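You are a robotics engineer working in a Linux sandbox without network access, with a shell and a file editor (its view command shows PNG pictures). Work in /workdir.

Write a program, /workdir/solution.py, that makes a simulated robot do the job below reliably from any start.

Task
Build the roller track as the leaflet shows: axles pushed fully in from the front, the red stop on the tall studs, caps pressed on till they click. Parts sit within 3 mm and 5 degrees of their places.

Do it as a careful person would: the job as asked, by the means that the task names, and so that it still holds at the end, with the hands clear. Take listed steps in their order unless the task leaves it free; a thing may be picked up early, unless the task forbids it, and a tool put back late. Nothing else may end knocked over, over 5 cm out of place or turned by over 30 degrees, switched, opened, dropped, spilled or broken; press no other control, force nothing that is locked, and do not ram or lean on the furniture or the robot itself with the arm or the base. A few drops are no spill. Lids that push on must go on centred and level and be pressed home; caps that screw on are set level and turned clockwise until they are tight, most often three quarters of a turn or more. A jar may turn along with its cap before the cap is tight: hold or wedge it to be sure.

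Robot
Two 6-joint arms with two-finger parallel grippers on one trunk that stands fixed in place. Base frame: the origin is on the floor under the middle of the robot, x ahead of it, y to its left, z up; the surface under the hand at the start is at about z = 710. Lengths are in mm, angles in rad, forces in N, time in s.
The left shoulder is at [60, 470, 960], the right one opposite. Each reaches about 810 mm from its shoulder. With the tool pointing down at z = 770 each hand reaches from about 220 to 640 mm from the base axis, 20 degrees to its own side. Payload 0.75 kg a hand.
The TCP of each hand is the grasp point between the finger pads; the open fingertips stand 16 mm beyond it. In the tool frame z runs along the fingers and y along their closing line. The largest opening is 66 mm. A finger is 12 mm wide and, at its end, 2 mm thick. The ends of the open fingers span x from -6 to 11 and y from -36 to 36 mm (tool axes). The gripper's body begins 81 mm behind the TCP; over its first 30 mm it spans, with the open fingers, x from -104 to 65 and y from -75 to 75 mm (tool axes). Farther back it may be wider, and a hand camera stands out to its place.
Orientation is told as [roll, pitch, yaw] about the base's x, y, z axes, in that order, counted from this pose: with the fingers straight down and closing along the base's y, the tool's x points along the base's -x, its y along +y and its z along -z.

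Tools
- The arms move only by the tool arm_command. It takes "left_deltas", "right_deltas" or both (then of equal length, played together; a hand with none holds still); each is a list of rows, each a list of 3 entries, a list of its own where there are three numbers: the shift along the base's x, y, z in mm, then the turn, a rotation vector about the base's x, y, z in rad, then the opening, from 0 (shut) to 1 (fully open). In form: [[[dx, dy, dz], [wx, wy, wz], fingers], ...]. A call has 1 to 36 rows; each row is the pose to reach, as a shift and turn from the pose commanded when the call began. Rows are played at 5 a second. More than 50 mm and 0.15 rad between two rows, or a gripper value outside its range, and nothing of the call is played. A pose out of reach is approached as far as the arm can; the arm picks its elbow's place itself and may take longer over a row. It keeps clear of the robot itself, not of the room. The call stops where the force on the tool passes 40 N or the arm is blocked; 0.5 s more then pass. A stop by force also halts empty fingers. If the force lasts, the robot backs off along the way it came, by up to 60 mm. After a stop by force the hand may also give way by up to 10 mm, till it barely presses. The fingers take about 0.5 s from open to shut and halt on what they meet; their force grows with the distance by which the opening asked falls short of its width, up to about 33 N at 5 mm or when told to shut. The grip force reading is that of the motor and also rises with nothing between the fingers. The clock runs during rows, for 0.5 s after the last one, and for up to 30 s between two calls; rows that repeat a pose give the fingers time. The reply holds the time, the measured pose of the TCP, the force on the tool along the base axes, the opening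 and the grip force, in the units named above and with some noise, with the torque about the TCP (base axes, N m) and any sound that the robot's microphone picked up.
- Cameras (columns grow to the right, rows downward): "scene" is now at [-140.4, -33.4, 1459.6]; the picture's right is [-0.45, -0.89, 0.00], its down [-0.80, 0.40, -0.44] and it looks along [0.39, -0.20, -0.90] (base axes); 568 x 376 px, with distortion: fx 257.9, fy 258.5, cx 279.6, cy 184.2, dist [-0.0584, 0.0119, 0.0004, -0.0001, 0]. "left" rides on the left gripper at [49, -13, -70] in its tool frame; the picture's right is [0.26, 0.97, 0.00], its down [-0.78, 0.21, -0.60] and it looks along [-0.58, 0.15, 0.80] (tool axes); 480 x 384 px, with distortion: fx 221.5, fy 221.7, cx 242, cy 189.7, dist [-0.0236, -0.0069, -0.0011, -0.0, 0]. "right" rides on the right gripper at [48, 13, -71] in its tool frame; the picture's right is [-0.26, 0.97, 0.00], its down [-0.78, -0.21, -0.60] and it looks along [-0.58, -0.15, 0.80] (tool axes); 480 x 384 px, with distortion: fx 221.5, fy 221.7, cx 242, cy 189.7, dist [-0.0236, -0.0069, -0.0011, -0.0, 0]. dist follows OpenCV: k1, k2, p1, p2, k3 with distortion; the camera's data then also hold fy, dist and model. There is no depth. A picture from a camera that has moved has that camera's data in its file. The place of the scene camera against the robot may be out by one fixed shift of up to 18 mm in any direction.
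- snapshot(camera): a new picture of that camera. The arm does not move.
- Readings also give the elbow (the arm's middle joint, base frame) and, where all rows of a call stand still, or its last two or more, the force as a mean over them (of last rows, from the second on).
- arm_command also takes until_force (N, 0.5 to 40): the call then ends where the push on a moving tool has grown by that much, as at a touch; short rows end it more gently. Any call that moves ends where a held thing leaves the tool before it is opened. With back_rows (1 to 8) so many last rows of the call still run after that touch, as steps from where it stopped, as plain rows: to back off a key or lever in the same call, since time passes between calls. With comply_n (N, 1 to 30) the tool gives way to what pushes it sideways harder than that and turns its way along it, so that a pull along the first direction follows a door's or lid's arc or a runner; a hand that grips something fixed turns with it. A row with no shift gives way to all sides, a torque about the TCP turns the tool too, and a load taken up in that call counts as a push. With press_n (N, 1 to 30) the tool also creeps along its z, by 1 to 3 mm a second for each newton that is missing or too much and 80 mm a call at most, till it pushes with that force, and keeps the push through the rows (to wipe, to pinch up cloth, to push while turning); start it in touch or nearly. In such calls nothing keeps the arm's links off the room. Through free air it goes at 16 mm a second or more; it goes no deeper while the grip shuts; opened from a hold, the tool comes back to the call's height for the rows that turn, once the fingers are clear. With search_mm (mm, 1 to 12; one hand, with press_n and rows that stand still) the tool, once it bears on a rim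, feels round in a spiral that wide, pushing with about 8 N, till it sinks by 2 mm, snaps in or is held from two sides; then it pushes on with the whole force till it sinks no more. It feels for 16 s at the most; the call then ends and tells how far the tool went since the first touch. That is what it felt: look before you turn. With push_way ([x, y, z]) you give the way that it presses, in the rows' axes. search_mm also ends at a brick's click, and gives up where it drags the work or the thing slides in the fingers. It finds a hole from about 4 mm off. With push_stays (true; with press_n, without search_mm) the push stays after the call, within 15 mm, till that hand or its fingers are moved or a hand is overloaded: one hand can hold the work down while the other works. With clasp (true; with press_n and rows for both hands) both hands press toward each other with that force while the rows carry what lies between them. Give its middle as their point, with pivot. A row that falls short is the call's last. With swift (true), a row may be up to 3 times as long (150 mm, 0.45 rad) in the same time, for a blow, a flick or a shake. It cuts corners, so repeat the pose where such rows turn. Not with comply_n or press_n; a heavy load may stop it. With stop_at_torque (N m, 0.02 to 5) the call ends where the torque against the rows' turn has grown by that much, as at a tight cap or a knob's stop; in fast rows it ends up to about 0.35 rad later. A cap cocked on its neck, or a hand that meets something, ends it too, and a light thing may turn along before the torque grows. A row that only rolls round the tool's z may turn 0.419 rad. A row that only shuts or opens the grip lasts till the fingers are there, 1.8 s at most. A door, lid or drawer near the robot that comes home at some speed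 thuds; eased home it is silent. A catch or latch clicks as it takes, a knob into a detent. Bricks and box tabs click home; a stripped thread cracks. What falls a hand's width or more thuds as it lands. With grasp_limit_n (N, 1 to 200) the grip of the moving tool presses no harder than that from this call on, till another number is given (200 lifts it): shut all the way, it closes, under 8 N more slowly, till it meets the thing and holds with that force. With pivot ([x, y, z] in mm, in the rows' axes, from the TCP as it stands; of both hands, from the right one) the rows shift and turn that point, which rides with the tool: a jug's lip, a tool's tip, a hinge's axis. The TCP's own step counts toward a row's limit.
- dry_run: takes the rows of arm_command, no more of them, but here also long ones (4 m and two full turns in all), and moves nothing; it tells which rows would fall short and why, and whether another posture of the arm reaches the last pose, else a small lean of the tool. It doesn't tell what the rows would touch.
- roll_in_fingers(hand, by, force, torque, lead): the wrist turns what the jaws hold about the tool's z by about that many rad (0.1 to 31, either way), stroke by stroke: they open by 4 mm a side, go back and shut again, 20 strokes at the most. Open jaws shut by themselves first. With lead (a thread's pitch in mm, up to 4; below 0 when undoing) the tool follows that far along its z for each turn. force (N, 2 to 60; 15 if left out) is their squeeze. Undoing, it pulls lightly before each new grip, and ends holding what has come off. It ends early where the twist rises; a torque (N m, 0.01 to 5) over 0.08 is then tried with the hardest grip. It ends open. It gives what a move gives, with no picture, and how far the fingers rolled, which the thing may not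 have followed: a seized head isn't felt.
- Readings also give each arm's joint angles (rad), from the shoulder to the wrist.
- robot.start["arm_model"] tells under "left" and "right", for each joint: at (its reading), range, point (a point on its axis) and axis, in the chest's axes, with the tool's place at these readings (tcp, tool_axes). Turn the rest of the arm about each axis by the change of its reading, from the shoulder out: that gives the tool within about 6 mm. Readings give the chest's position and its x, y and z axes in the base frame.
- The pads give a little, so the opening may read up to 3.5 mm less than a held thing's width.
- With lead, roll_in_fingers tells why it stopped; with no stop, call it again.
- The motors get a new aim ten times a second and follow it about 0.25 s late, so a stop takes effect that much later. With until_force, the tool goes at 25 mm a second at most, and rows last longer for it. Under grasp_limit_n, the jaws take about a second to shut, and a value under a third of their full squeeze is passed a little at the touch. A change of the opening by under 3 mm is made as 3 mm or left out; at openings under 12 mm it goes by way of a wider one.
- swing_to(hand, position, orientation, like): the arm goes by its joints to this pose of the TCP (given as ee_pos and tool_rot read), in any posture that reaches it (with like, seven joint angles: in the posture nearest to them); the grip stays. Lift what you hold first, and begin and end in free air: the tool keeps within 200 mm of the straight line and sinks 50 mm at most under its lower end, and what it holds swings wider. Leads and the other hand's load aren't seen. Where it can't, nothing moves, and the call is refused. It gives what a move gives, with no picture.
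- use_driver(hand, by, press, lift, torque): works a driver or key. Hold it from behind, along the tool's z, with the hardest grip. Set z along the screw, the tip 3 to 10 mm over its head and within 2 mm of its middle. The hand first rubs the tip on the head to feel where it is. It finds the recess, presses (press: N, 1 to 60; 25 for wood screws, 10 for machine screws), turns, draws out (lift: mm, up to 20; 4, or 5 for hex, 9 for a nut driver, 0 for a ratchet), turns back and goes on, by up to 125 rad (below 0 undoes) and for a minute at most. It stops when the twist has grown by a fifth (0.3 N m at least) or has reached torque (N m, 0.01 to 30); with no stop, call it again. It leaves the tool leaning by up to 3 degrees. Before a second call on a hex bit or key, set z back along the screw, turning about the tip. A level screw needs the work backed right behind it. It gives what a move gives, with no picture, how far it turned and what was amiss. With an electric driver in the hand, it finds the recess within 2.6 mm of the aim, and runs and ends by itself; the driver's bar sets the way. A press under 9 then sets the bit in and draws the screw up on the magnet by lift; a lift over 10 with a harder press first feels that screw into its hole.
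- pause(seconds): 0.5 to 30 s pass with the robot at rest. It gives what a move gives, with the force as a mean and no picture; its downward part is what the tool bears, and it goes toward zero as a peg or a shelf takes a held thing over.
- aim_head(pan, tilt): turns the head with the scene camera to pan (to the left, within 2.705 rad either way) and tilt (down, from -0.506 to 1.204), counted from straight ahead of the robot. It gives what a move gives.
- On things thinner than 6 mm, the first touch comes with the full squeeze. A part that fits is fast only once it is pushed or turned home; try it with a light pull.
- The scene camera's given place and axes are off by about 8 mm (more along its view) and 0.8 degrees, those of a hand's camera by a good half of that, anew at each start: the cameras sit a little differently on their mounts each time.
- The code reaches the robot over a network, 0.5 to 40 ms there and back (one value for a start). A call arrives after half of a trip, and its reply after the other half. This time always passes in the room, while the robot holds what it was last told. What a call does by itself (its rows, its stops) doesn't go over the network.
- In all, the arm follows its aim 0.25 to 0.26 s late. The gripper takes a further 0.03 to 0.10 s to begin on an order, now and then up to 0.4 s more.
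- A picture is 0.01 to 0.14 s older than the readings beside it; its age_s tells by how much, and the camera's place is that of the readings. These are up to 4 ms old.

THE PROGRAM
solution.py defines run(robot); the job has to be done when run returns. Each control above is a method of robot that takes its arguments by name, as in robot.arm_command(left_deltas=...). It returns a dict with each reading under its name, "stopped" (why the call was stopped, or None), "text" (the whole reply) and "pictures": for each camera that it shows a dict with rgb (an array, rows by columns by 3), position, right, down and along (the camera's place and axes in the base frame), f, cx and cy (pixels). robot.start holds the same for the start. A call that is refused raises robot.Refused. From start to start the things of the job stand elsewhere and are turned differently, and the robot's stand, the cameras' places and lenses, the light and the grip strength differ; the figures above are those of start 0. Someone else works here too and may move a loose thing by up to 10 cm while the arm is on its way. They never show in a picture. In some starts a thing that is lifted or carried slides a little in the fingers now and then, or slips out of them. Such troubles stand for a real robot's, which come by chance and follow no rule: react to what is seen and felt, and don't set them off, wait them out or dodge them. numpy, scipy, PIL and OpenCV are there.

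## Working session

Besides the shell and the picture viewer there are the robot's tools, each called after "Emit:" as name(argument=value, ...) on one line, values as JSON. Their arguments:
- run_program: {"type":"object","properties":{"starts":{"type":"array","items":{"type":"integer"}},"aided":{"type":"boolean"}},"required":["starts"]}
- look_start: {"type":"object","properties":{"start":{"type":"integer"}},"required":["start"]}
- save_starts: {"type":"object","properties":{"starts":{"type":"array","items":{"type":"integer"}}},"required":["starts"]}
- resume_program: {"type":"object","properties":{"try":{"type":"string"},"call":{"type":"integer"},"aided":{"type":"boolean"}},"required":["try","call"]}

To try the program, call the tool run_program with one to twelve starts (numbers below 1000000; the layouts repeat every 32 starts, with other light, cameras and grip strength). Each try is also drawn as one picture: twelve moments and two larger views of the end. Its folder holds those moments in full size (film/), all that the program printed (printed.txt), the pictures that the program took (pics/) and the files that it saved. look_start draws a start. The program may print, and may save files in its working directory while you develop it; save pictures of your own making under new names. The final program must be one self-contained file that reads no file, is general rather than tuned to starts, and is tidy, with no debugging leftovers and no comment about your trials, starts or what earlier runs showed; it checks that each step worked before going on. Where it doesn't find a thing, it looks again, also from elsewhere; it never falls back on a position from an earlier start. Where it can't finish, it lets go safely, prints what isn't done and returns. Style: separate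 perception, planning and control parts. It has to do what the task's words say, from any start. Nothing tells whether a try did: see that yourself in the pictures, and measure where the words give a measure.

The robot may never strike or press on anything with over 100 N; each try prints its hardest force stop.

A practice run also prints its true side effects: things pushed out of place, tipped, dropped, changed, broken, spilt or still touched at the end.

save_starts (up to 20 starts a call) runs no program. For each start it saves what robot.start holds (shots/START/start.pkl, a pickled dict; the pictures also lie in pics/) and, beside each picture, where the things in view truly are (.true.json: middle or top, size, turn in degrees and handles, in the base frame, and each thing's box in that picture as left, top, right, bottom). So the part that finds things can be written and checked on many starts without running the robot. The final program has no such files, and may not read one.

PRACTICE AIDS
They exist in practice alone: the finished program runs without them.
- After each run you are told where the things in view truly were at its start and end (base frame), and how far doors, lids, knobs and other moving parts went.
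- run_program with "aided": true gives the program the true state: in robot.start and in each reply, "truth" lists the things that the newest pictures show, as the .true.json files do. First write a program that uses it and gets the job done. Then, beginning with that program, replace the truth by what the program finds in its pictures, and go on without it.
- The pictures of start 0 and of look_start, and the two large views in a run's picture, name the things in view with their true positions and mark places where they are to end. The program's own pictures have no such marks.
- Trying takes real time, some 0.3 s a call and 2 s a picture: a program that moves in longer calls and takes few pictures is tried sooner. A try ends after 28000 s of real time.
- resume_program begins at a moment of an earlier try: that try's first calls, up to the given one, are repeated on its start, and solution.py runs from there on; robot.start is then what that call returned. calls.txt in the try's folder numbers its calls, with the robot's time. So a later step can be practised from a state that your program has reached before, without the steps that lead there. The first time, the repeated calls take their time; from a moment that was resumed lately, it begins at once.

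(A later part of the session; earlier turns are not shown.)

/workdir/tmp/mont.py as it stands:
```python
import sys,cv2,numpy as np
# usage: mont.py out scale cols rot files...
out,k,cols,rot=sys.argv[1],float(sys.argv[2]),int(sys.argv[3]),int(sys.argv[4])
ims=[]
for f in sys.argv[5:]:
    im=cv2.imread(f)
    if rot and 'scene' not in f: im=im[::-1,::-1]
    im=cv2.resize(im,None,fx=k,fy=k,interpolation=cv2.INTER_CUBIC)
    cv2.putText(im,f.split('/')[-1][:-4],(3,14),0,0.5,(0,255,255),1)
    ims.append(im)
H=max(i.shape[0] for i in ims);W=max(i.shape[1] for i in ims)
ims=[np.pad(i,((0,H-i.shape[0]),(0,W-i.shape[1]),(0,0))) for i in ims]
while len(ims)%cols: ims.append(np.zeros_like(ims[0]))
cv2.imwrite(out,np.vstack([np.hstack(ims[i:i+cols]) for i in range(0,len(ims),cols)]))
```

```bash
cd /workdir; for s in 2 6; do echo == $s; grep -v TEXT runs/020_start$s/log.txt | cut -c1-170 | tail -n +41 | grep -v "seek\|axle\|cap"; done; grep -h mount runs/020*/log.txt; PYTHONPATH=tmp python3 tmp/mont.py tmp/m.png 1 3 0 runs/020_start2/pics/{000,004,018}_right.png runs/020_start6/pics/{000,004,018}_right.png
```

```text
== 2
  11   21.8   move l 9 miss [-0.8  0.6  0.4 -0.1  0.1  0.1] q [ 0.5 -4.4  7.2  2.5 -3.6  1.3] F [-2.8, 8.0, 1.1] w 65.9
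  12   21.8 look 0.28s kit 1368/0.77 l [ 1.  -0.2 -0.4 -0.1  0.   0.1]
  13   27.2   move l 22 miss [-0.5 -1.5 -0.5  0.2  0.1 -0.2] q [ 6.9  3.4 -1.8 -2.6  2.3  3.7] F [5.0, -4.1, 0.3] w 65.9
  14   29.2   move r 6 miss [ 1.3 -0.1  0.2 -0.2  0.1 -0.1] q [-0.2  5.2 -5.5 -2.9  2.2  2.1] F [4.7, 1.4, 0.5] w 65.9
  15   29.2 mount right False [ 41.   18.4 -52.3] 0.6s
  16   32.6   move r 10 miss [ 1.7 -0.8  0.6  0.1 -0.2 -0.1] q [-4.3  2.7 -4.9  2.8  0.1 -4.6] F [0.2, 1.1, 2.0] w 65.9
  17   32.6 mount right False [ 41.   18.6 -52.3] 0.7s
  18   36.2   move r 10 miss [-1.3 -1.   0.6 -0.   0.  -0.1] q [-1.4 -6.   4.3 -0.1  2.2  1. ] F [-3.6, -1.6, 0.1] w 65.9
  19   36.2 mount right False [ 40.9  18.6 -52.1] 0.9s
  19   36.2 TROUBLE 0 the right camera did not find the kit
  24   39.2 roller [-130.6  256.5   14.1] 30 1.0
  24   39.2 roller [-17.7 199.5  14.2] 28 1.0
  24   39.2 roller [-18.3 257.5  15.1] 26 1.0
  24   39.2 roller [-131.2  314.6   14.8] 30 1.0
  24   39.2 roller [-18.1 315.9  14.5] 25 1.0
  24   39.2 roller [-130.6  199.    14.6] 28 1.0
  24   39.2 rail [-161.2   -0.9   21.4] 98 0.99
  24   39.2 rail [-113.3   -0.3   21.5] 99 0.96
  24   39.2 stop [104.6   0.2   9.9] 35 0.97
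  24   39.2 overview True [ 428.6 -247.7  722. ] 9 4.0s
  25   48.5   move l 22 miss [-0.1  0.2  0.5 -0.2 -0.1 -0. ] q [ 0.4 -4.   6.1 -1.9 -6.5  1.8] F [-2.5, 6.8, -0.4] w 65.9
  26   48.5 mount left True [ 46.7 -10.4 -69.3] 0.5s
  27   48.5 register left True 943/0.84 [12.5  8.6 -1.6  2.3 -2.2 -4.1] 1.3s
  28   54.0   move l 13 miss [ 0.7 -0.7 -1.1  0.1 -0.1  0.1] q [ 0.9  4.8 -4.1 -5.3  0.1  6.3] F [2.8, -7.4, -1.1] w 65.9
  29   54.0 look 0.22s kit 1068/0.83 l [ 1.  -0.2  0.6 -0.2 -0.1  0.1]
  30   57.0   move l 9 miss [-0.1 -0.8  0.5 -0.2 -0.1 -0. ] q [ 0.6  0.1 -0.5  1.8 -3.3 -1.6] F [-4.5, 7.8, 0.1] w 65.9
  31   57.0 look 0.26s kit 1339/0.79 l [ 1.1  0.2  0.6 -0.1  0.  -0. ]
  32   62.5   move l 22 miss [ 0.5  0.1 -1.4 -0.   0.1 -0.2] q [-2.1  3.4  1.2  1.4 -2.7 -5.3] F [4.6, -3.7, 0.9] w 65.9
  33   64.7   move r 6 miss [-1.6  0.4 -1.3  0.   0.3 -0.1] q [ 1.9 -0.7  5.4  1.9 -0.9  3.5] F [4.9, 0.9, 0.8] w 65.9
  34   64.7 mount right False [ 40.9  18.6 -52.2] 0.5s
  35   68.0   move r 10 miss [ 0.3  1.1  0.  -0.1 -0.1  0.2] q [ 5.7  0.3 -0.5 -1.8 -1.4  2.7] F [0.1, 0.2, 1.2] w 65.9
  36   68.0 mount right False [ 40.9  18.6 -52.1] 0.7s
  37   71.5   move r 10 miss [ 0.7 -0.4  0.9  0.2  0.1 -0.2] q [-4.6 -0.  -3.   3.4  4.2 -2.9] F [-4.1, -1.4, -0.8] w 65.9
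  38   71.5 mount right False [ 41.   18.6 -52.2] 0.9s
  38   71.5 TROUBLE 1 the right camera did not find the kit
  43   74.5 roller [-130.9  256.9   14.5] 30 1.0
  43   74.5 roller [-18.  199.5  14.4] 27 0.96
  43   74.5 roller [-17.8 257.5  14.4] 25 1.0
  43   74.5 roller [-131.1  314.9   14.8] 31 1.0
  43   74.5 roller [-18.2 315.   14.8] 23 1.0
  43   74.5 roller [-130.8  199.4   14.8] 28 1.0
  43   74.5 rail [-161.6    0.3   21. ] 98 0.99
  43   74.5 rail [-113.6    0.5   21.2] 98 0.97
  43   74.5 stop [104.7  -0.1  10.3] 35 0.97
  43   74.5 overview True [ 428.  -247.7  722. ] 9 4.0s
  44   83.6   move l 22 miss [ 2.1  1.5 -0.9  0.2 -0.1  0.1] q [-3.9  0.7  1.8 -2.2  0.  -1.4] F [-3.5, 6.9, -0.6] w 65.9
  45   83.6 mount left True [ 46.7 -10.5 -69.3] 0.6s
  46   83.6 register left True 964/0.83 [11.9  8.3 -1.4  2.3 -2.1 -4.1] 1.4s
  47   89.5   move l 13 miss [ 2.3 -0.8  1.4 -0.2 -0.   0.1] q [-3.6  1.6 -7.5  1.4  3.2 -1.9] F [3.6, -7.1, -1.3] w 65.9
  48   89.5 look 0.22s kit 1096/0.83 l [-1.1  0.5 -0.1 -0.   0.1  0.2]
  49   92.5   move l 9 miss [-0.1 -0.4 -1.4 -0.1 -0.2  0.1] q [ 1.5  1.7  2.2 -2.5 -7.2  2. ] F [-3.4, 6.0, 1.3] w 65.9
  50   92.5 look 0.29s kit 1338/0.77 l [-0.4 -0.2 -0.4 -0.   0.   0.1]
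  51   98.1   move l 22 miss [-0.1 -0.2 -0.2  0.  -0.1 -0. ] q [ 0.9 -0.6  1.2 -0.6 -1.7  0.7] F [5.3, -2.9, 1.1] w 65.9
  52  100.0   move r 6 miss [ 0.4 -0.  -1.  -0.1 -0.1  0. ] q [ 1.1  2.   1.5 -1.9 -4.5  1. ] F [5.1, 1.4, -0.4] w 65.9
  53  100.0 mount right False [ 40.7  18.9 -51.6] 0.6s
  54  103.5   move r 10 miss [0.3 1.6 1.8 0.1 0.2 0.1] q [ 4.6 -1.4 -5.8  1.7  9.5  4.1] F [0.5, 0.4, 3.3] w 65.9
  55  103.5 mount right False [ 41.   18.6 -52.2] 0.8s
  56  107.1   move r 10 miss [-0.7 -0.3 -0.   0.  -0.1 -0.1] q [-0.3 -3.3  3.9  0.5 -2.   0.8] F [-4.7, -1.8, -0.7] w 65.9
  57  107.1 mount right False [ 40.9  18.6 -52.3] 1.0s
  57  107.1 TROUBLE 2 the right camera did not find the kit
  62  110.2 roller [-131.   256.6   14. ] 29 1.0
  62  110.2 roller [-131.2  314.7   14.2] 30 1.0
  62  110.2 roller [-130.8  199.2   14.4] 27 1.0
  62  110.2 roller [-17.8 199.8  13.9] 26 0.96
  62  110.2 roller [-18.5 257.8  15.2] 26 0.96
  62  110.2 roller [-18.  316.1  14.3] 22 1.0
  62  110.2 rail [-161.2   -1.1   20.9] 99 1.0
  62  110.2 rail [-113.1   -0.9   20.6] 92 0.95
  62  110.2 stop [104.7   0.3  10. ] 35 0.97
  62  110.2 overview True [ 428.6 -247.8  722. ] 9 4.3s
  63  119.7   move l 22 miss [-0.8  0.9  1.4  0.2  0.   0.1] q [ 1.4 -3.  -0.4 -1.3  7.4  2.7] F [-3.7, 7.1, -0.4] w 65.9
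  64  119.7 mount left True [ 46.7 -10.5 -69.2] 0.6s
  65  119.7 register left True 937/0.83 [12.8  8.8 -1.5  2.3 -2.2 -4.1] 1.4s
  66  125.5   move l 13 miss [ 0.8 -1.3  0.8 -0.   0.  -0. ] q [-0.4  3.1 -8.2  1.2  5.2 -1.6] F [4.4, -5.9, -2.0] w 65.9
  67  125.5 look 0.22s kit 1060/0.83 l [ 1.   0.2  0.4 -0.1 -0.1 -0. ]
  68  128.5   move l 9 miss [ 1.6  1.7  1.5 -0.2 -0.1  0.1] q [-3.6 -7.2  9.5  2.7 -5.  -4.8] F [-3.9, 7.7, 0.9] w 65.9
  69  128.5 look 0.26s kit 1322/0.81 l [-0.6 -0.3  0.3 -0.  -0.  -0.2]
  70  133.9   move l 22 miss [ 1.1 -0.1 -1.7  0.   0.2 -0.2] q [-2.1  6.4 -0.8  1.4 -2.7 -5.3] F [5.7, -2.6, 1.0] w 65.9
  71  135.9   move r 6 miss [ 1.3 -0.7 -1.6 -0.2  0.1 -0.2] q [-1.2  6.9 -0.5 -3.8 -4.4  2.7] F [5.7, 1.9, 1.5] w 65.9
  72  135.9 mount right False [ 40.9  18.7 -52.3] 0.6s
  73  139.3   move r 10 miss [-0.2  0.5  0.2  0.2  0.1  0.2] q [-1.4  0.8 -1.3  5.   3.9 -7.3] F [0.6, 0.0, 2.9] w 65.9
  74  139.3 mount right False [ 41.   18.6 -52.2] 0.8s
  75  142.9   move r 10 miss [-0.7 -1.2 -0.5  0.1  0.1 -0. ] q [-4.6 -1.1  3.7  2.8 -0.2 -5.6] F [-3.5, -2.0, 0.0] w 65.9
  76  142.9 mount right False [ 38.   21.  -44.4] 0.8s
  76  142.9 TROUBLE 3 the right camera did not find the kit
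  81  145.8 roller [-131.   256.7   14.3] 28 1.0
  81  145.8 roller [-131.7  314.7   15.3] 28 1.0
  81  145.8 roller [-17.9 199.8  14.2] 25 1.0
  81  145.8 roller [-18.6 258.2  15.2] 27 0.96
  81  145.8 roller [-18.  316.6  14.4] 16 1.0
  81  145.8 roller [-130.8  198.5   14.6] 29 1.0
  81  145.8 rail [-161.1   -1.6   21.3] 100 1.0
  81  145.8 rail [-112.8   -1.2   20.7] 97 0.96
  81  145.8 stop [104.1   0.8  10.5] 36 0.97
  81  145.8 overview True [ 429.3 -248.   722. ] 9 3.6s
  82  154.7   move l 22 miss [ 0.3 -0.4  0.9 -0.   0.   0.1] q [-0.2  1.3 -5.4  0.5  4.4  1.4] F [-2.7, 6.1, -0.2] w 65.9
  83  154.7 mount left True [ 46.7 -10.4 -69.3] 0.5s
  84  154.7 register left True 943/0.85 [13.   8.2 -0.9  2.2 -2.4 -4.6] 1.3s
  85  160.3   move l 13 miss [-0.5  0.2  0.7 -0.2 -0.1  0.1] q [ 0.4 -4.   4.6  0.6 -4.   1.2] F [3.7, -6.4, -1.5] w 65.9
  86  160.3 look 0.21s kit 1080/0.80 l [ 1.5  0.1  0.4  0.  -0.2 -0.1]
  87  163.2   move l 9 miss [-1.5 -0.7 -0.1 -0.   0.1  0.2] q [ 3.2 -0.3  1.1 -2.  -2.6  8.7] F [-3.5, 7.8, 0.3] w 65.9
  88  163.2 look 0.26s kit 1381/0.77 l [ 1.1  0.1  0.6 -0.2 -0.1 -0.2]
  89  168.7   move l 22 miss [-1.   0.9 -0.8 -0.1  0.4  0.1] q [-4.1 -0.6  3.2  4.4  2.3 -3.3] F [4.6, -2.2, 1.3] w 65.9
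  90  170.6   move r 6 miss [-0.4  0.3  0.1 -0.3 -0.1 -0. ] q [ 6.5 -2.   0.8 -6.  -0.9  8.8] F [5.1, 0.0, 1.0] w 65.9
  91  170.6 mount right False [ 41.   18.6 -52.1] 0.5s
  92  173.9   move r 10 miss [ 0.1  1.1  0.1  0.1 -0.1  0.1] q [ 3.  -0.7  0.5  2.3 -1.2  0.1] F [-0.3, 0.7, 2.5] w 65.9
  93  173.9 mount right False [ 40.9  18.6 -52.2] 0.7s
  94  177.5   move r 10 miss [-0.2 -0.4  0.1 -0.  -0.2  0.3] q [ 0.3 -2.1  1.8 -2.1 -1.4 -4.4] F [-3.6, -2.4, -1.4] w 65.9
  95  177.5 mount right False [ 40.9  18.6 -52.2] 0.8s
  95  177.5 TROUBLE 4 the right camera did not find the kit
 100  180.4 roller [-131.2  256.5   14.5] 28 1.0
 100  180.4 roller [-131.8  314.6   15.2] 30 1.0
 100  180.4 roller [-17.9 199.6  14.4] 26 1.0
 100  180.4 roller [-18.5 258.3  15. ] 26 0.96
 100  180.4 roller [-18.2 316.2  14.5] 23 1.0
 100  180.4 roller [-130.8  198.4   14.5] 28 1.0
 100  180.4 rail [-161.    -1.9   21.1] 99 1.0
 100  180.4 rail [-112.4   -1.6   20.1] 99 0.96
 100  180.4 stop [104.6   0.6   9.7] 35 0.97
 100  180.4 overview True [ 429.2 -247.9  722. ] 9 3.7s
 101  189.2   move l 22 miss [ 0.3 -1.  -0.2  0.  -0.2 -0.2] q [ 0.8  2.7 -3.4 -2.4 -0.9 -2.3] F [-3.2, 6.9, 0.0] w 65.9
 102  189.2 mount left True [ 46.7 -10.4 -69.3] 0.5s
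 103  189.2 register left True 934/0.84 [13.7  8.9 -1.3  2.4 -2.2 -4.2] 1.2s
 104  194.6   move l 13 miss [ 0.3  0.6  1.3 -0.1 -0.1 -0. ] q [-1.3 -4.   2.1  0.3 -0.1 -2.3] F [3.7, -6.0, -1.8] w 65.9
 105  194.6 look 0.19s kit 1073/0.84 l [ 1.1 -0.2  0.2  0.  -0.1 -0.1]
 106  197.6   move l 9 miss [-0.3 -1.   0.3  0.  -0.   0.1] q [ 1.8  2.2 -5.3 -4.5  2.   6.9] F [-3.1, 6.8, 2.0] w 65.9
 107  197.6 look 0.22s kit 1341/0.79 l [ 0.9 -0.  -0.2  0.   0.1 -0.1]
 108  203.0   move l 22 miss [-0.4  1.2 -1.7 -0.3  0.1 -0.1] q [-6.1 -2.6  8.2  4.4 -6.7 -8.3] F [5.6, -3.0, 1.3] w 65.9
 109  205.0   move r 6 miss [ 0.1 -0.6 -1.  -0.  -0.1 -0.1] q [-2.   0.1  3.3 -0.5 -4.  -0.9] F [4.9, 1.2, 0.9] w 65.9
 110  205.0 mount right False [ 41.   18.6 -52.1] 0.5s
 111  208.3   move r 10 miss [ 0.9  0.1  1.  -0.1  0.  -0.2] q [ 1.6  0.7 -4.8 -2.2  3.9  6.4] F [0.4, 0.4, 2.9] w 65.9
 112  208.3 mount right False [ 40.9  18.6 -52.2] 0.7s
 113  211.8   move r 10 miss [-0.1 -1.1 -0.5  0.1 -0.1 -0.1] q [-4.6 -2.   4.6  2.6 -4.6 -5.8] F [-3.9, -2.4, 0.9] w 65.9
 114  211.8 mount right False [ 40.9  18.6 -52.2] 0.9s
 114  211.8 TROUBLE 5 the right camera did not find the kit
 119  214.9 roller [-130.6  256.7   14.7] 29 1.0
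 119  214.9 roller [-17.6 199.6  14. ] 28 0.96
 119  214.9 roller [-18.1 257.5  15.1] 26 1.0
 119  214.9 roller [-130.5  198.9   14.9] 30 1.0
 119  214.9 roller [-131.1  314.9   15.2] 31 0.97
 119  214.9 roller [-17.8 315.8  14.3] 25 1.0
 119  214.9 rail [-160.9   -0.8   21.3] 96 0.99
 119  214.9 rail [-112.8   -0.6   21.1] 98 0.97
 119  214.9 stop [104.1   0.3  10.1] 35 0.97
 119  214.9 overview True [ 428.7 -247.7  722. ] 9 4.1s
 120  224.2   move l 22 miss [ 1.1 -1.4  1.  -0.1 -0.2 -0.1] q [-0.4  2.5 -6.7 -1.7  0.  -2.2] F [-1.0, 3.6, -0.5] w 65.9
 121  224.2 mount left True [ 46.7 -10.4 -69.2] 0.5s
 122  224.2 register left True 950/0.82 [12.6  8.7 -0.8  2.3 -2.1 -4.1] 1.4s
 123  229.9   move l 13 miss [-1.2  0.3 -0.4 -0.2 -0.  -0.2] q [ 0.9 -3.3  8.   4.  -7.9 -5.9] F [4.1, -7.3, -0.5] w 65.9
 124  229.9 look 0.22s kit 1111/0.81 l [ 0.1 -0.2  0.5 -0.   0.1  0.1]
 125  232.9   move l 9 miss [ 1.5  0.3 -0.3 -0.2  0.2 -0.1] q [ -4.6   1.6  -1.   10.9   0.6 -11.3] F [-4.5, 7.8, -0.3] w 65.9
 126  232.9 look 0.24s kit 1276/0.81 l [-0.2 -0.4 -0.2 -0.   0.  -0. ]
 127  238.4   move l 22 miss [ 0.6 -0.  -0.5  0.2  0.   0. ] q [ 0.9  3.4 -1.8 -2.6  0.3  1.7] F [5.4, -2.4, 0.3] w 65.9
 128  240.3   move r 6 miss [ 0.7  0.3 -0.1 -0.1 -0.1 -0.1] q [ 2.6  1.7 -1.4 -2.6 -2.3  5.1] F [5.1, 0.1, 1.2] w 65.9
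 129  240.3 mount right False [ 41.   18.6 -52.2] 0.6s
 130  243.7   move r 10 miss [-0.6 -0.3  0.2  0.2  0.  -0. ] q [-4.3 -2.   1.6  4.6  1.6 -6.2] F [-0.6, -0.6, 3.4] w 65.9
 131  243.7 mount right False [ 41.   18.6 -52.2] 0.7s
 132  247.3   move r 10 miss [-1.3  0.  -1.4  0.   0.2 -0.1] q [ 0.9  1.2  4.4  2.  -2.5  0.5] F [-5.0, -1.8, -0.1] w 65.9
 133  247.3 mount right False [ 41.   18.6 -52.2] 1.0s
 133  247.3 TROUBLE 6 the right camera did not find the kit
 138  250.4 roller [-131.3  256.7   14.2] 28 0.96
 138  250.4 roller [-131.1  314.7   14.1] 29 1.0
 138  250.4 roller [-131.2  199.3   14.7] 29 1.0
 138  250.4 roller [-18.2 199.7  14.7] 27 0.96
 138  250.4 roller [-17.7 257.5  14.4] 26 1.0
 138  250.4 roller [-18.  315.3  14.6] 24 1.0
 138  250.4 rail [-162.4    0.3   21. ] 99 0.99
 138  250.4 rail [-114.4   -1.2   21.2] 99 0.9
 138  250.4 stop [105.5  -0.1  10.2] 35 0.97
 138  250.4 overview True [ 427.5 -247.7  722. ] 9 4.2s
 139  259.8   move l 22 miss [0.1 0.8 0.2 0.4 0.1 0.1] q [-0.5  1.5 -4.6  0.7  9.6 -1.1] F [-3.1, 6.2, -1.3] w 65.9
 140  259.8 mount left True [ 46.7 -10.5 -69.3] 0.5s
 141  259.8 register left True 925/0.82 [11.6  8.1 -0.8  2.2 -1.9 -4. ] 1.4s
 142  265.6   move l 13 miss [-1.1 -2.3  1.1 -0.2 -0.1 -0.2] q [ 4.4  0.9 -4.9 -0.3  0.9  0.8] F [3.7, -6.6, -1.3] w 65.9
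 143  265.6 look 0.23s kit 1102/0.84 l [-1.2  0.5 -0.5  0.1  0.2  0.2]
 144  268.5   move l 9 miss [ 0.8 -0.5  0.6 -0.1  0.  -0. ] q [-1.3  1.6 -4.6  2.1  2.4 -2.6] F [-4.5, 8.0, -0.1] w 65.9
 145  268.5 look 0.25s kit 1293/0.80 l [-1.5 -0.3 -0.6  0.   0.1  0. ]
 146  273.9   move l 22 miss [ 0.7 -0.1 -0.2  0.1 -0.1 -0.2] q [ 0.9  1.4 -0.8 -2.6 -1.7 -1.3] F [5.3, -2.8, 0.0] w 65.9
 147  276.1   move r 6 miss [ 1.  -0.6  0.1 -0.  -0.2  0.1] q [-2.4  0.6 -1.  -1.4 -2.2 -4.7] F [5.8, 0.2, 0.8] w 65.9
 148  276.1 mount right False [ 40.9  18.6 -52.2] 0.6s
 149  279.6   move r 10 miss [ 0.5  0.8 -0.1  0.2  0.2 -0.1] q [ 0.3  3.5 -2.7  4.2  2.   0.9] F [0.3, 0.1, 2.0] w 65.9
 150  279.6 mount right False [ 41.   18.5 -52.1] 0.7s
 151  283.1   move r 10 miss [ 0.4  0.2  0.2 -0.1  0.1 -0. ] q [ 0.3  1.4 -2.7 -0.7  2.4  2. ] F [-4.0, -2.1, -0.7] w 65.9
 152  283.1 mount right False [ 44.4  15.3 -61.3] 0.9s
 152  283.1 TROUBLE 7 the right camera did not find the kit
 152  283.1 Traceback (most recent call last):
  File "/workdir/dev/harness.py", line 94, in main
    try: f(Spy(robot))
         ~^^^^^^^^^^^^
  File "solution.py", line 4, in <lambda>
    def run(robot): main(robot, lambda r: steps(r, Job))
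                                          ~~~~~^^^^^^^^
  File "/workdir/dev/harness.py", line 118, in steps
    say('=== step',k,name,np.array(a));w.persist(getattr(w,name),*a)
                                       ~~~~~~~~~^^^^^^^^^^^^^^^^^^^^
  File "/workdir/src/l_job.py", line 242, in persist
    raise Trouble(reason)
g_scene.Trouble: the right camera did not find the kit

 152  283.1 end cpu 87 ['VmHWM:\t  339836 kB\n']
== 6
  11   17.8   move l 7 miss [ 2.   0.4  0.6  0.1 -0.3 -0. ] q [-1.9  0.8 -3.8 -6.5  1.7  0.6] F [-3.0, 5.0, 0.2] w 66.1
  12   17.8 look 0.22s kit 1151/0.88 l [-0.3  0.1 -0.  -0.  -0.   0.1]
  13   22.1   move l 16 miss [ 2.  -0.  -0.8  0.1  0.1 -0.1] q [-2.6  8.  -5.6 -0.3  0.2 -3.7] F [5.0, -2.0, -0.9] w 66.1
  14   24.7   move r 9 miss [-0.3 -0.6  0.5 -0.3  0.2  0. ] q [ 0.2  1.1 -3.4 -2.3  7.9  1.1] F [-4.1, -4.3, -0.2] w 66.1
  15   24.7 mount right False [ 46.1  14.1 -71.3] 0.5s
  16   27.3   move r 6 miss [ 1.8  1.4  1.1  0.2 -0.4 -0. ] q [ 2.1 -0.4 -3.8  0.6 -3.7  1.5] F [1.7, -0.2, 2.7] w 66.1
< truncated lines 209-256 >
...F [-3.4, -2.8, 0.0] w 66.1
  53   83.6 mount right False [ 41.6  18.4 -58.1] 0.6s
  54   86.2   move r 6 miss [ 0.7  2.2 -0.5  0.2 -0.3  0.2] q [ 4.8  1.5  0.3  2.2 -8.3 -1.4] F [0.3, -0.1, 2.6] w 66.1
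  55   86.2 mount right False [ 43.7  16.5 -63.9] 0.8s
  56   89.2   move r 7 miss [-0.5 -2.4  0.9 -0.1  0.1  0.1] q [-4.  -5.3  4.7  0.1  3.7 -5.5] F [-4.0, -3.2, -0.7] w 66.1
  57   89.2 mount right False [ 43.8  16.3 -64.5] 0.9s
  57   89.2 TROUBLE 2 the right camera did not find the kit
  62   92.4 roller [-17.4 315.5  14.4] 23 0.78
  62   92.4 roller [-129.7  257.2   14.4] 22 0.91
  62   92.4 roller [-129.7  199.9   14.3] 21 0.95
  62   92.4 roller [-17.9 199.5  14.7] 21 1.0
  62   92.4 roller [-129.9  315.3   14.6] 26 0.81
  62   92.4 roller [-17.8 257.3  14.6] 19 1.0
  62   92.4 rail [-184.4  -27.2   20.5] 89 0.96
  62   92.4 rail [-111.8    0.1   20.6] 78 0.99
  62   92.4 stop [104.    0.2  10.7] 25 1.0
  62   92.4 overview True [ 471.8 -102.5  722. ] 9 4.3s
  63  100.0   move l 12 miss [-1.2 -1.2 -0.9  0.1  0.2 -0.2] q [ 3.   3.6 -2.3  2.2  1.4 -0.5] F [-2.7, 3.7, 0.6] w 66.1
  64  100.0 mount left True [ 47.4 -15.8 -64.2] 0.6s
  65  100.0 register left True 1228/0.89 [ 2.2  0.8  3.  -1.   0.4 -0.2] 1.5s
  66  104.3   move l 5 miss [-1.3 -0.4 -1.4 -0.2  0.  -0.1] q [ 1.1 -1.7  8.   3.8 -8.5 -2.8] F [-5.3, 3.6, 0.2] w 66.1
  67  104.3 look 0.21s kit 1098/0.87 l [ 0.6  0.5  0.9  0.1 -0.  -0.1]
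  68  106.9   move l 7 miss [-0.1  1.4 -0.6  0.   0.1  0.1] q [-1.4 -2.2  6.1  0.6 -2.7  0.3] F [-3.5, 5.2, 0.4] w 66.1
  69  106.9 look 0.25s kit 1247/0.86 l [-0.2  0.1  0.2 -0.  -0.1 -0.2]
  70  111.2   move l 16 miss [-0.   1.   1.1 -0.  -0.1  0.2] q [-2.6 -3.  -0.6 -0.3  2.2  1.3] F [4.1, -2.2, 0.8] w 66.1
  71  113.8   move r 9 miss [-0.1 -1.7 -1.5 -0.3 -0.   0.1] q [-1.6 -0.1  5.  -4.1 -2.  -1.7] F [-3.9, -4.2, -1.1] w 66.1
  72  113.8 mount right False [ 44.9  15.3 -67.5] 0.6s
  73  116.4   move r 6 miss [ 1.1  1.2  0.5  0.1 -0.2 -0.1] q [ 2.6  0.7 -3.  -0.7 -2.3  4.2] F [0.6, 0.2, 2.9] w 66.1
  74  116.4 mount right False [ 44.8  15.3 -67.3] 0.7s
  75  119.5   move r 7 miss [-0.9 -0.5 -0.5 -0.2  0.  -0.1] q [ 1.7 -1.   3.1 -3.2 -0.3  5.6] F [-3.6, -5.0, -1.0] w 66.1
  76  119.5 mount right False [ 45.3  14.9 -68.7] 1.0s
  76  119.5 TROUBLE 3 the right camera did not find the kit
  81  122.7 roller [-129.4  258.6   14.2] 22 0.95
  81  122.7 roller [-17.6 315.4  14.4] 23 0.78
  81  122.7 roller [-129.8  199.8   14.8] 21 0.9
  81  122.7 roller [-17.8 257.4  14.9] 18 0.94
  81  122.7 roller [-129.6  316.    14.4] 24 0.88
  81  122.7 roller [-17.9 199.6  14.3] 20 1.0
  81  122.7 rail [-111.5   -0.4   20.7] 78 0.97
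  81  122.7 rail [-184.   -27.2   20.5] 86 0.98
  81  122.7 stop [103.9  -0.1  10.4] 26 1.0
  81  122.7 overview True [ 472.9 -102.5  722. ] 9 4.1s
  82  130.0   move l 12 miss [-1.4  0.6  0.8 -0.1 -0.  -0.1] q [ 1.3 -5.5  5.4  1.1 -1.2 -1.7] F [-2.6, 4.8, 0.1] w 66.1
  83  130.0 mount left True [ 47.4 -15.8 -64.2] 0.6s
  84  130.0 register left True 1237/0.89 [ 2.7  0.6  3.  -1.   0.5 -0.1] 1.4s
  85  134.3   move l 5 miss [-1.4 -0.1  1.5  0.1 -0.1 -0. ] q [ 3.  -5.1  2.7 -2.1  2.1  3.4] F [-4.9, 3.4, -0.5] w 66.1
  86  134.3 look 0.19s kit 1087/0.87 l [ 0.5  0.4  0.2  0.  -0.  -0. ]
  87  136.8   move l 7 miss [ 0.4  0.2 -0.6  0.1  0.   0.1] q [-0.3  1.8 -1.4 -2.1  1.2  2.8] F [-3.2, 4.5, 0.8] w 66.1
  88  136.8 look 0.21s kit 1174/0.88 l [ 0.3  0.2 -0.3  0.1 -0.  -0.1]
  89  141.0   move l 16 miss [0.4 0.8 0.2 0.1 0.1 0.2] q [-2.6  1.  -1.6 -0.3  2.2  0.3] F [3.3, -1.4, -0.1] w 66.1
  90  143.6   move r 9 miss [ 0.1 -1.3  2.2 -0.2 -0.   0.1] q [-1.  -3.  -4.3 -4.1  9.9 -1.2] F [-3.1, -3.1, -0.3] w 66.1
  91  143.6 mount right False [ 45.7  14.5 -70. ] 0.5s
  92  146.1   move r 6 miss [ 1.8 -0.5  1.1 -0.  -0.1  0.2] q [-2.9  1.2 -6.  -1.2  3.2 -5.4] F [0.7, 0.9, 3.0] w 66.1
  93  146.1 mount right False [ 44.   16.1 -65. ] 0.7s
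  94  149.1   move r 7 miss [-0.3  1.4 -0.7 -0.   0.3 -0. ] q [ 1.9  5.3 -5.5  2.8  4.   1.8] F [-4.5, -3.9, -1.7] w 66.1
  95  149.1 mount right False [ 44.7  15.5 -66.9] 0.9s
  95  149.1 TROUBLE 4 the right camera did not find the kit
 100  152.2 roller [-129.9  315.    14.4] 25 0.76
 100  152.2 roller [-17.5 314.8  14.1] 22 0.77
 100  152.2 roller [-130.1  257.1   14.8] 22 0.95
 100  152.2 roller [-130.2  200.    14.9] 21 0.95
 100  152.2 roller [-17.4 257.3  14.1] 18 0.83
 100  152.2 roller [-18.1 199.3  14.7] 21 1.0
 100  152.2 rail [-184.6  -26.4   20.4] 87 0.97
 100  152.2 rail [-112.2    0.2   20.9] 80 0.98
 100  152.2 stop [104.1  -0.   10.8] 25 1.0
 100  152.2 overview True [ 471.6 -102.5  722. ] 9 3.8s
 101  159.3   move l 12 miss [-0.5  0.3 -1.   0.1  0.2  0.1] q [0.2 1.1 1.3 0.8 0.2 2.2] F [-3.0, 3.9, -0.7] w 66.1
 102  159.3 mount left True [ 47.4 -15.8 -64.2] 0.5s
 103  159.3 register left True 1244/0.90 [ 1.7  0.   3.8 -1.2  0.4 -0.2] 1.4s
 104  163.3   move l 5 miss [ 0.6 -1.7 -1.3  0.  -0.  -0.1] q [ 2.3  6.5 -6.  -0.6 -0.7 -0.1] F [-5.1, 3.3, -0.8] w 66.1
 105  163.3 look 0.20s kit 1109/0.87 l [-0.7  0.4 -0.   0.1  0.1 -0.1]
 106  165.8   move l 7 miss [-1.2  1.5 -0.9  0.3  0.1  0.1] q [ 1.1 -2.3  6.4 -3.2  0.2  3.9] F [-3.4, 5.3, 0.9] w 66.1
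 107  165.8 look 0.19s kit 1266/0.86 l [-0.8 -0.6  0.7 -0.1 -0.1  0. ]
 108  170.0   move l 16 miss [-1.5 -1.  -1.3  0.2  0.  -0. ] q [ 7.4 -1.   5.4 -3.3 -2.8  7.3] F [4.4, -2.7, 0.9] w 66.1
 109  172.6   move r 9 miss [ 0.9 -1.5 -0.3 -0.2 -0.   0. ] q [-3.4  0.7  0.2 -2.7  0.8 -3.1] F [-3.8, -3.3, -0.7] w 66.1
 110  172.6 mount right False [ 44.9  15.3 -67.6] 0.5s
 111  175.1   move r 6 miss [ 3.   0.3  1.2  0.1 -0.2 -0.1] q [-1.7  3.6 -9.5 -0.7  1.7  0.5] F [-0.1, 0.0, 2.7] w 66.1
 112  175.1 mount right False [ 45.2  15.  -68.3] 0.7s
 113  178.0   move r 7 miss [-0.2 -0.8 -0.3 -0.1 -0.2  0.2] q [ 0.5 -1.7  3.5 -4.  -2.2 -0.8] F [-5.7, -3.6, -0.6] w 66.1
 114  178.0 mount right False [ 45.   15.2 -67.8] 0.8s
 114  178.0 TROUBLE 5 the right camera did not find the kit
 119  181.2 roller [-17.6 314.7  14.5] 22 0.77
 119  181.2 roller [-130.   256.9   14.6] 21 0.95
 119  181.2 roller [-17.9 199.4  14.6] 22 1.0
 119  181.2 roller [-130.2  199.9   14.9] 21 0.95
 119  181.2 roller [-130.1  314.9   14.9] 25 0.8
 119  181.2 roller [-17.6 256.9  14.7] 19 1.0
 119  181.2 rail [-184.9  -26.2   20.8] 87 0.97
 119  181.2 rail [-112.3    0.4   21. ] 81 0.98
 119  181.2 stop [104.7  -0.2  10.3] 26 1.0
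 119  181.2 overview True [ 471.3 -102.5  722. ] 9 3.7s
 120  188.0   move l 12 miss [-1.   2.1  1.4 -0.  -0.1 -0. ] q [-0.5 -9.8  9.6 -1.2 -1.9 -0.8] F [-2.0, 4.5, -0.4] w 66.1
 121  188.0 mount left True [ 47.4 -15.8 -64.2] 0.5s
 122  188.0 register left True 1257/0.90 [ 1.2 -0.1  3.1 -1.1  0.6 -0.3] 1.3s
 123  192.1   move l 5 miss [ 1.1 -1.3  0.2  0.  -0.   0.2] q [ 1.   4.3 -8.  -0.9  2.7  4.6] F [-4.7, 3.5, -0.4] w 66.1
 124  192.1 look 0.19s kit 1084/0.88 l [-0.5  0.4  0.1  0.1  0.2  0. ]
 125  194.6   move l 7 miss [ 0.9  0.2 -0.2  0.1  0.1 -0.1] q [-2.2  2.3 -3.9  2.1  4.1 -5. ] F [-2.1, 6.4, 0.2] w 66.1
 126  194.6 look 0.22s kit 1163/0.88 l [-0.6 -0.3  0.5  0.1  0.  -0. ]
 127  198.8   move l 16 miss [ 1.7 -0.4 -0.2  0.1 -0.2 -0. ] q [ 0.4  4.  -3.6 -2.3 -2.8  0.3] F [4.5, -2.0, 0.0] w 66.1
 128  201.4   move r 9 miss [ 1.5 -1.3  1.6 -0.   0.1  0. ] q [-5.8  0.9 -6.7  0.6  8.5 -5.9] F [-4.2, -3.5, -0.2] w 66.1
 129  201.4 mount right False [ 45.1  15.1 -67.9] 0.6s
 130  204.0   move r 6 miss [ 0.8  1.9 -0.3  0.2 -0.3 -0.1] q [ 3.9  1.6 -0.8  2.1 -6.4  3.6] F [1.3, -0.2, 2.4] w 66.1
 131  204.0 mount right False [ 44.7  15.4 -67.2] 0.8s
 132  207.1   move r 7 miss [-1.9 -1.2 -0.7 -0.1  0.1  0.2] q [ 1.  -3.4  7.9 -0.7 -1.3 -1.6] F [-4.2, -4.3, 0.4] w 66.1
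 133  207.1 mount right False [ 45.   15.2 -67.9] 0.9s
 133  207.1 TROUBLE 6 the right camera did not find the kit
 138  210.3 roller [-17.6 315.3  14.5] 23 0.78
 138  210.3 roller [-130.1  257.9   15. ] 22 0.95
 138  210.3 roller [-130.1  199.5   15. ] 21 0.95
 138  210.3 roller [-17.9 199.5  14.6] 21 1.0
 138  210.3 roller [-129.7  315.4   14.3] 26 0.81
 138  210.3 roller [-17.8 257.5  14.9] 21 0.86
 138  210.3 rail [-184.6  -27.    20.9] 88 0.99
 138  210.3 rail [-111.7   -0.    20.4] 78 0.99
 138  210.3 stop [103.8   0.1  11. ] 25 1.0
 138  210.3 overview True [ 471.9 -102.5  722. ] 9 4.1s
 139  217.7   move l 12 miss [ 0.7  1.  -1.8 -0.2  0.1 -0. ] q [-4.3  0.2  7.   6.2 -9.1 -8.6] F [-2.8, 4.7, 0.2] w 66.1
 140  217.7 mount left True [ 47.4 -15.8 -64.2] 0.6s
 141  217.7 register left True 1217/0.90 [ 2.3  0.6  3.4 -1.   0.5 -0.2] 1.5s
 142  222.0   move l 5 miss [ 0.2  1.5  0.3 -0.1  0.   0.1] q [-4.1 -3.5  4.8  2.9 -2.  -2.9] F [-5.3, 4.0, -0.3] w 66.1
 143  222.0 look 0.22s kit 1101/0.87 l [ 0.  -0.2  0.3  0.   0.  -0.2]
 144  224.6   move l 7 miss [-0.   0.3 -1.6  0.2  0.1  0. ] q [-0.3  3.8 -1.7  0.1  2.1 -0. ] F [-3.3, 5.0, 1.3] w 66.1
 145  224.6 look 0.22s kit 1158/0.88 l [ 0.6  0.3  0.6 -0.  -0.1 -0. ]
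 146  228.8   move l 16 miss [ 0.8 -2.   1.3  0.1 -0.2 -0.1] q [ 6.4  3.  -7.6 -2.3  2.2  5.3] F [5.4, -2.8, 1.1] w 66.1
 147  231.4   move r 9 miss [-0.5  0.3 -0.2 -0.1  0.1 -0.1] q [ 1.1  1.3 -0.9  0.7  2.   2.7] F [-4.3, -2.4, -0.3] w 66.1
 148  231.4 mount right False [ 44.6  15.5 -66.8] 0.6s
 149  234.1   move r 6 miss [ 0.3 -0.2  0.4 -0.  -0.1 -0.1] q [-0.  -1.6  0.5 -1.6 -1.3  2. ] F [0.5, 0.7, 3.7] w 66.1
 150  234.1 mount right False [ 45.1  15.1 -67.9] 0.8s
 151  237.2   move r 7 miss [-0.6 -1.4  1.5 -0.1  0.1 -0. ] q [-1.6 -5.2  2.1 -0.5  5.6 -0.6] F [-4.4, -5.0, -0.7] w 66.1
 152  237.2 mount right False [ 44.9  15.3 -67.4] 0.9s
 152  237.2 TROUBLE 7 the right camera did not find the kit
 152  237.2 Traceback (most recent call last):
  File "/workdir/dev/harness.py", line 94, in main
    try: f(Spy(robot))
         ~^^^^^^^^^^^^
  File "solution.py", line 4, in <lambda>
    def run(robot): main(robot, lambda r: steps(r, Job))
                                          ~~~~~^^^^^^^^
  File "/workdir/dev/harness.py", line 118, in steps
    say('=== step',k,name,np.array(a));w.persist(getattr(w,name),*a)
                                       ~~~~~~~~~^^^^^^^^^^^^^^^^^^^^
  File "/workdir/src/l_job.py", line 242, in persist
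    raise Trouble(reason)
g_scene.Trouble: the right camera did not find the kit

 152  237.2 end cpu 87 ['VmHWM:\t  341768 kB\n']
   7   10.9 mount left True [ 45.6  -8.2 -65.1] 0.6s
  15   24.3 mount right True [ 45.1  12.7 -64.8] 0.5s
   7   10.4 mount left True [ 48.6 -14.7 -71.9] 0.6s
  15   24.2 mount right True [ 44.5  10.5 -66.5] 0.5s
   7   10.9 mount left True [ 46.9  -8.8 -72.7] 0.6s
  15   24.7 mount right True [ 48.9  22.3 -76.4] 0.6s
   7   11.9 mount left True [ 47.2 -10.4 -67.7] 0.6s
  15   30.1 mount right True [ 35.5  20.8 -64. ] 0.5s
   7   10.8 mount left True [ 49.7 -16.  -65.8] 0.6s
  15   27.6 mount right True [ 46.3  15.3 -72.7] 0.5s
   7   13.0 mount left True [ 46.7 -10.5 -69.2] 0.6s
  15   29.2 mount right False [ 41.   18.4 -52.3] 0.6s
  17   32.6 mount right False [ 41.   18.6 -52.3] 0.7s
  19   36.2 mount right False [ 40.9  18.6 -52.1] 0.9s
  26   48.5 mount left True [ 46.7 -10.4 -69.3] 0.5s
  34   64.7 mount right False [ 40.9  18.6 -52.2] 0.5s
  36   68.0 mount right False [ 40.9  18.6 -52.1] 0.7s
  38   71.5 mount right False [ 41.   18.6 -52.2] 0.9s
  45   83.6 mount left True [ 46.7 -10.5 -69.3] 0.6s
  53  100.0 mount right False [ 40.7  18.9 -51.6] 0.6s
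  55  103.5 mount right False [ 41.   18.6 -52.2] 0.8s
  57  107.1 mount right False [ 40.9  18.6 -52.3] 1.0s
  64  119.7 mount left True [ 46.7 -10.5 -69.2] 0.6s
  72  135.9 mount right False [ 40.9  18.7 -52.3] 0.6s
  74  139.3 mount right False [ 41.   18.6 -52.2] 0.8s
  76  142.9 mount right False [ 38.   21.  -44.4] 0.8s
  83  154.7 mount left True [ 46.7 -10.4 -69.3] 0.5s
  91  170.6 mount right False [ 41.   18.6 -52.1] 0.5s
  93  173.9 mount right False [ 40.9  18.6 -52.2] 0.7s
  95  177.5 mount right False [ 40.9  18.6 -52.2] 0.8s
 102  189.2 mount left True [ 46.7 -10.4 -69.3] 0.5s
 110  205.0 mount right False [ 41.   18.6 -52.1] 0.5s
 112  208.3 mount right False [ 40.9  18.6 -52.2] 0.7s
 114  211.8 mount right False [ 40.9  18.6 -52.2] 0.9s
 121  224.2 mount left True [ 46.7 -10.4 -69.2] 0.5s
 129  240.3 mount right False [ 41.   18.6 -52.2] 0.6s
 131  243.7 mount right False [ 41.   18.6 -52.2] 0.7s
 133  247.3 mount right False [ 41.   18.6 -52.2] 1.0s
 140  259.8 mount left True [ 46.7 -10.5 -69.3] 0.5s
 148  276.1 mount right False [ 40.9  18.6 -52.2] 0.6s
 150  279.6 mount right False [ 41.   18.5 -52.1] 0.7s
 152  283.1 mount right False [ 44.4  15.3 -61.3] 0.9s
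   7   10.9 mount left True [ 50.4 -14.2 -75. ] 0.6s
  15   25.8 mount right True [ 46.8  14.6 -72.5] 0.5s
   7   13.2 mount left True [ 50.8 -12.8 -67.6] 0.6s
  15   28.4 mount right True [ 50.2  12.1 -69.3] 0.5s
   7   11.6 mount left True [ 45.6 -13.8 -65.9] 0.6s
  15   28.3 mount right True [ 50.3  16.2 -71.7] 0.5s
   7   10.9 mount left True [ 46.2 -14.2 -67.7] 0.6s
  15   24.4 mount right True [ 44.9  17.2 -63.5] 0.5s
   7   11.0 mount left True [ 47.4 -15.8 -64.1] 0.6s
  15   24.7 mount right False [ 46.1  14.1 -71.3] 0.5s
  17   27.3 mount right False [ 45.3  14.9 -68.6] 0.7s
  19   30.3 mount right False [ 45.9  14.3 -70.5] 0.9s
  26   40.8 mount left True [ 47.4 -15.8 -64.2] 0.5s
  34   54.5 mount right False [ 45.9  14.3 -70.4] 0.6s
  36   57.1 mount right False [ 44.9  15.2 -67.5] 0.7s
  38   60.0 mount right False [ 39.   20.3 -51.1] 0.9s
  45   70.3 mount left True [ 47.4 -15.8 -64.2] 0.5s
  53   83.6 mount right False [ 41.6  18.4 -58.1] 0.6s
  55   86.2 mount right False [ 43.7  16.5 -63.9] 0.8s
  57   89.2 mount right False [ 43.8  16.3 -64.5] 0.9s
  64  100.0 mount left True [ 47.4 -15.8 -64.2] 0.6s
  72  113.8 mount right False [ 44.9  15.3 -67.5] 0.6s
  74  116.4 mount right False [ 44.8  15.3 -67.3] 0.7s
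  76  119.5 mount right False [ 45.3  14.9 -68.7] 1.0s
  83  130.0 mount left True [ 47.4 -15.8 -64.2] 0.6s
  91  143.6 mount right False [ 45.7  14.5 -70. ] 0.5s
  93  146.1 mount right False [ 44.   16.1 -65. ] 0.7s
  95  149.1 mount right False [ 44.7  15.5 -66.9] 0.9s
 102  159.3 mount left True [ 47.4 -15.8 -64.2] 0.5s
 110  172.6 mount right False [ 44.9  15.3 -67.6] 0.5s
 112  175.1 mount right False [ 45.2  15.  -68.3] 0.7s
 114  178.0 mount right False [ 45.   15.2 -67.8] 0.8s
 121  188.0 mount left True [ 47.4 -15.8 -64.2] 0.5s
 129  201.4 mount right False [ 45.1  15.1 -67.9] 0.6s
 131  204.0 mount right False [ 44.7  15.4 -67.2] 0.8s
 133  207.1 mount right False [ 45.   15.2 -67.9] 0.9s
 140  217.7 mount left True [ 47.4 -15.8 -64.2] 0.6s
 148  231.4 mount right False [ 44.6  15.5 -66.8] 0.6s
 150  234.1 mount right False [ 45.1  15.1 -67.9] 0.8s
 152  237.2 mount right False [ 44.9  15.3 -67.4] 0.9s
   7   13.1 mount left True [ 44.2 -10.  -72.5] 0.6s
  15   28.6 mount right True [ 48.3   5.8 -66. ] 0.6sTraceback (most recent call last):
  File "/workdir/tmp/mont.py", line 1, in <module>
    import sys,cv2,numpy as np
ModuleNotFoundError: No module named 'cv2'
```

View /workdir/tmp/m.png

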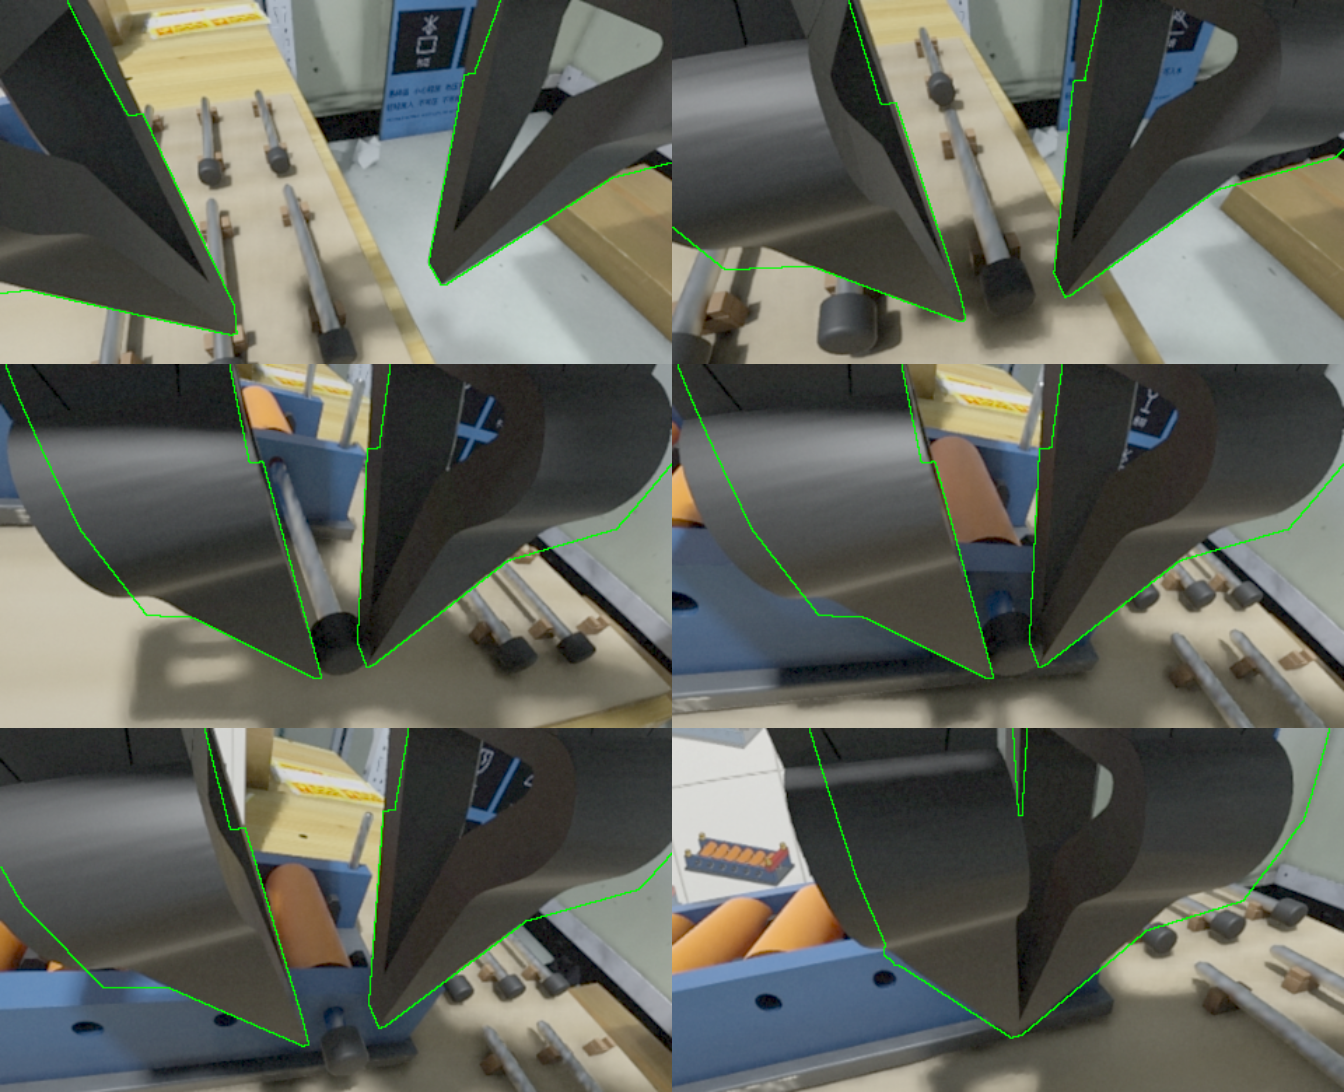

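```bash
cd /workdir; echo $PYTHONPATH; python3 tmp/mont.py tmp/m.png 0.9 3 1 runs/020_start2/pics/{000,004,018}_right.png runs/020_start6/pics/{000,004,018}_right.png
```

```text
(no output)
```

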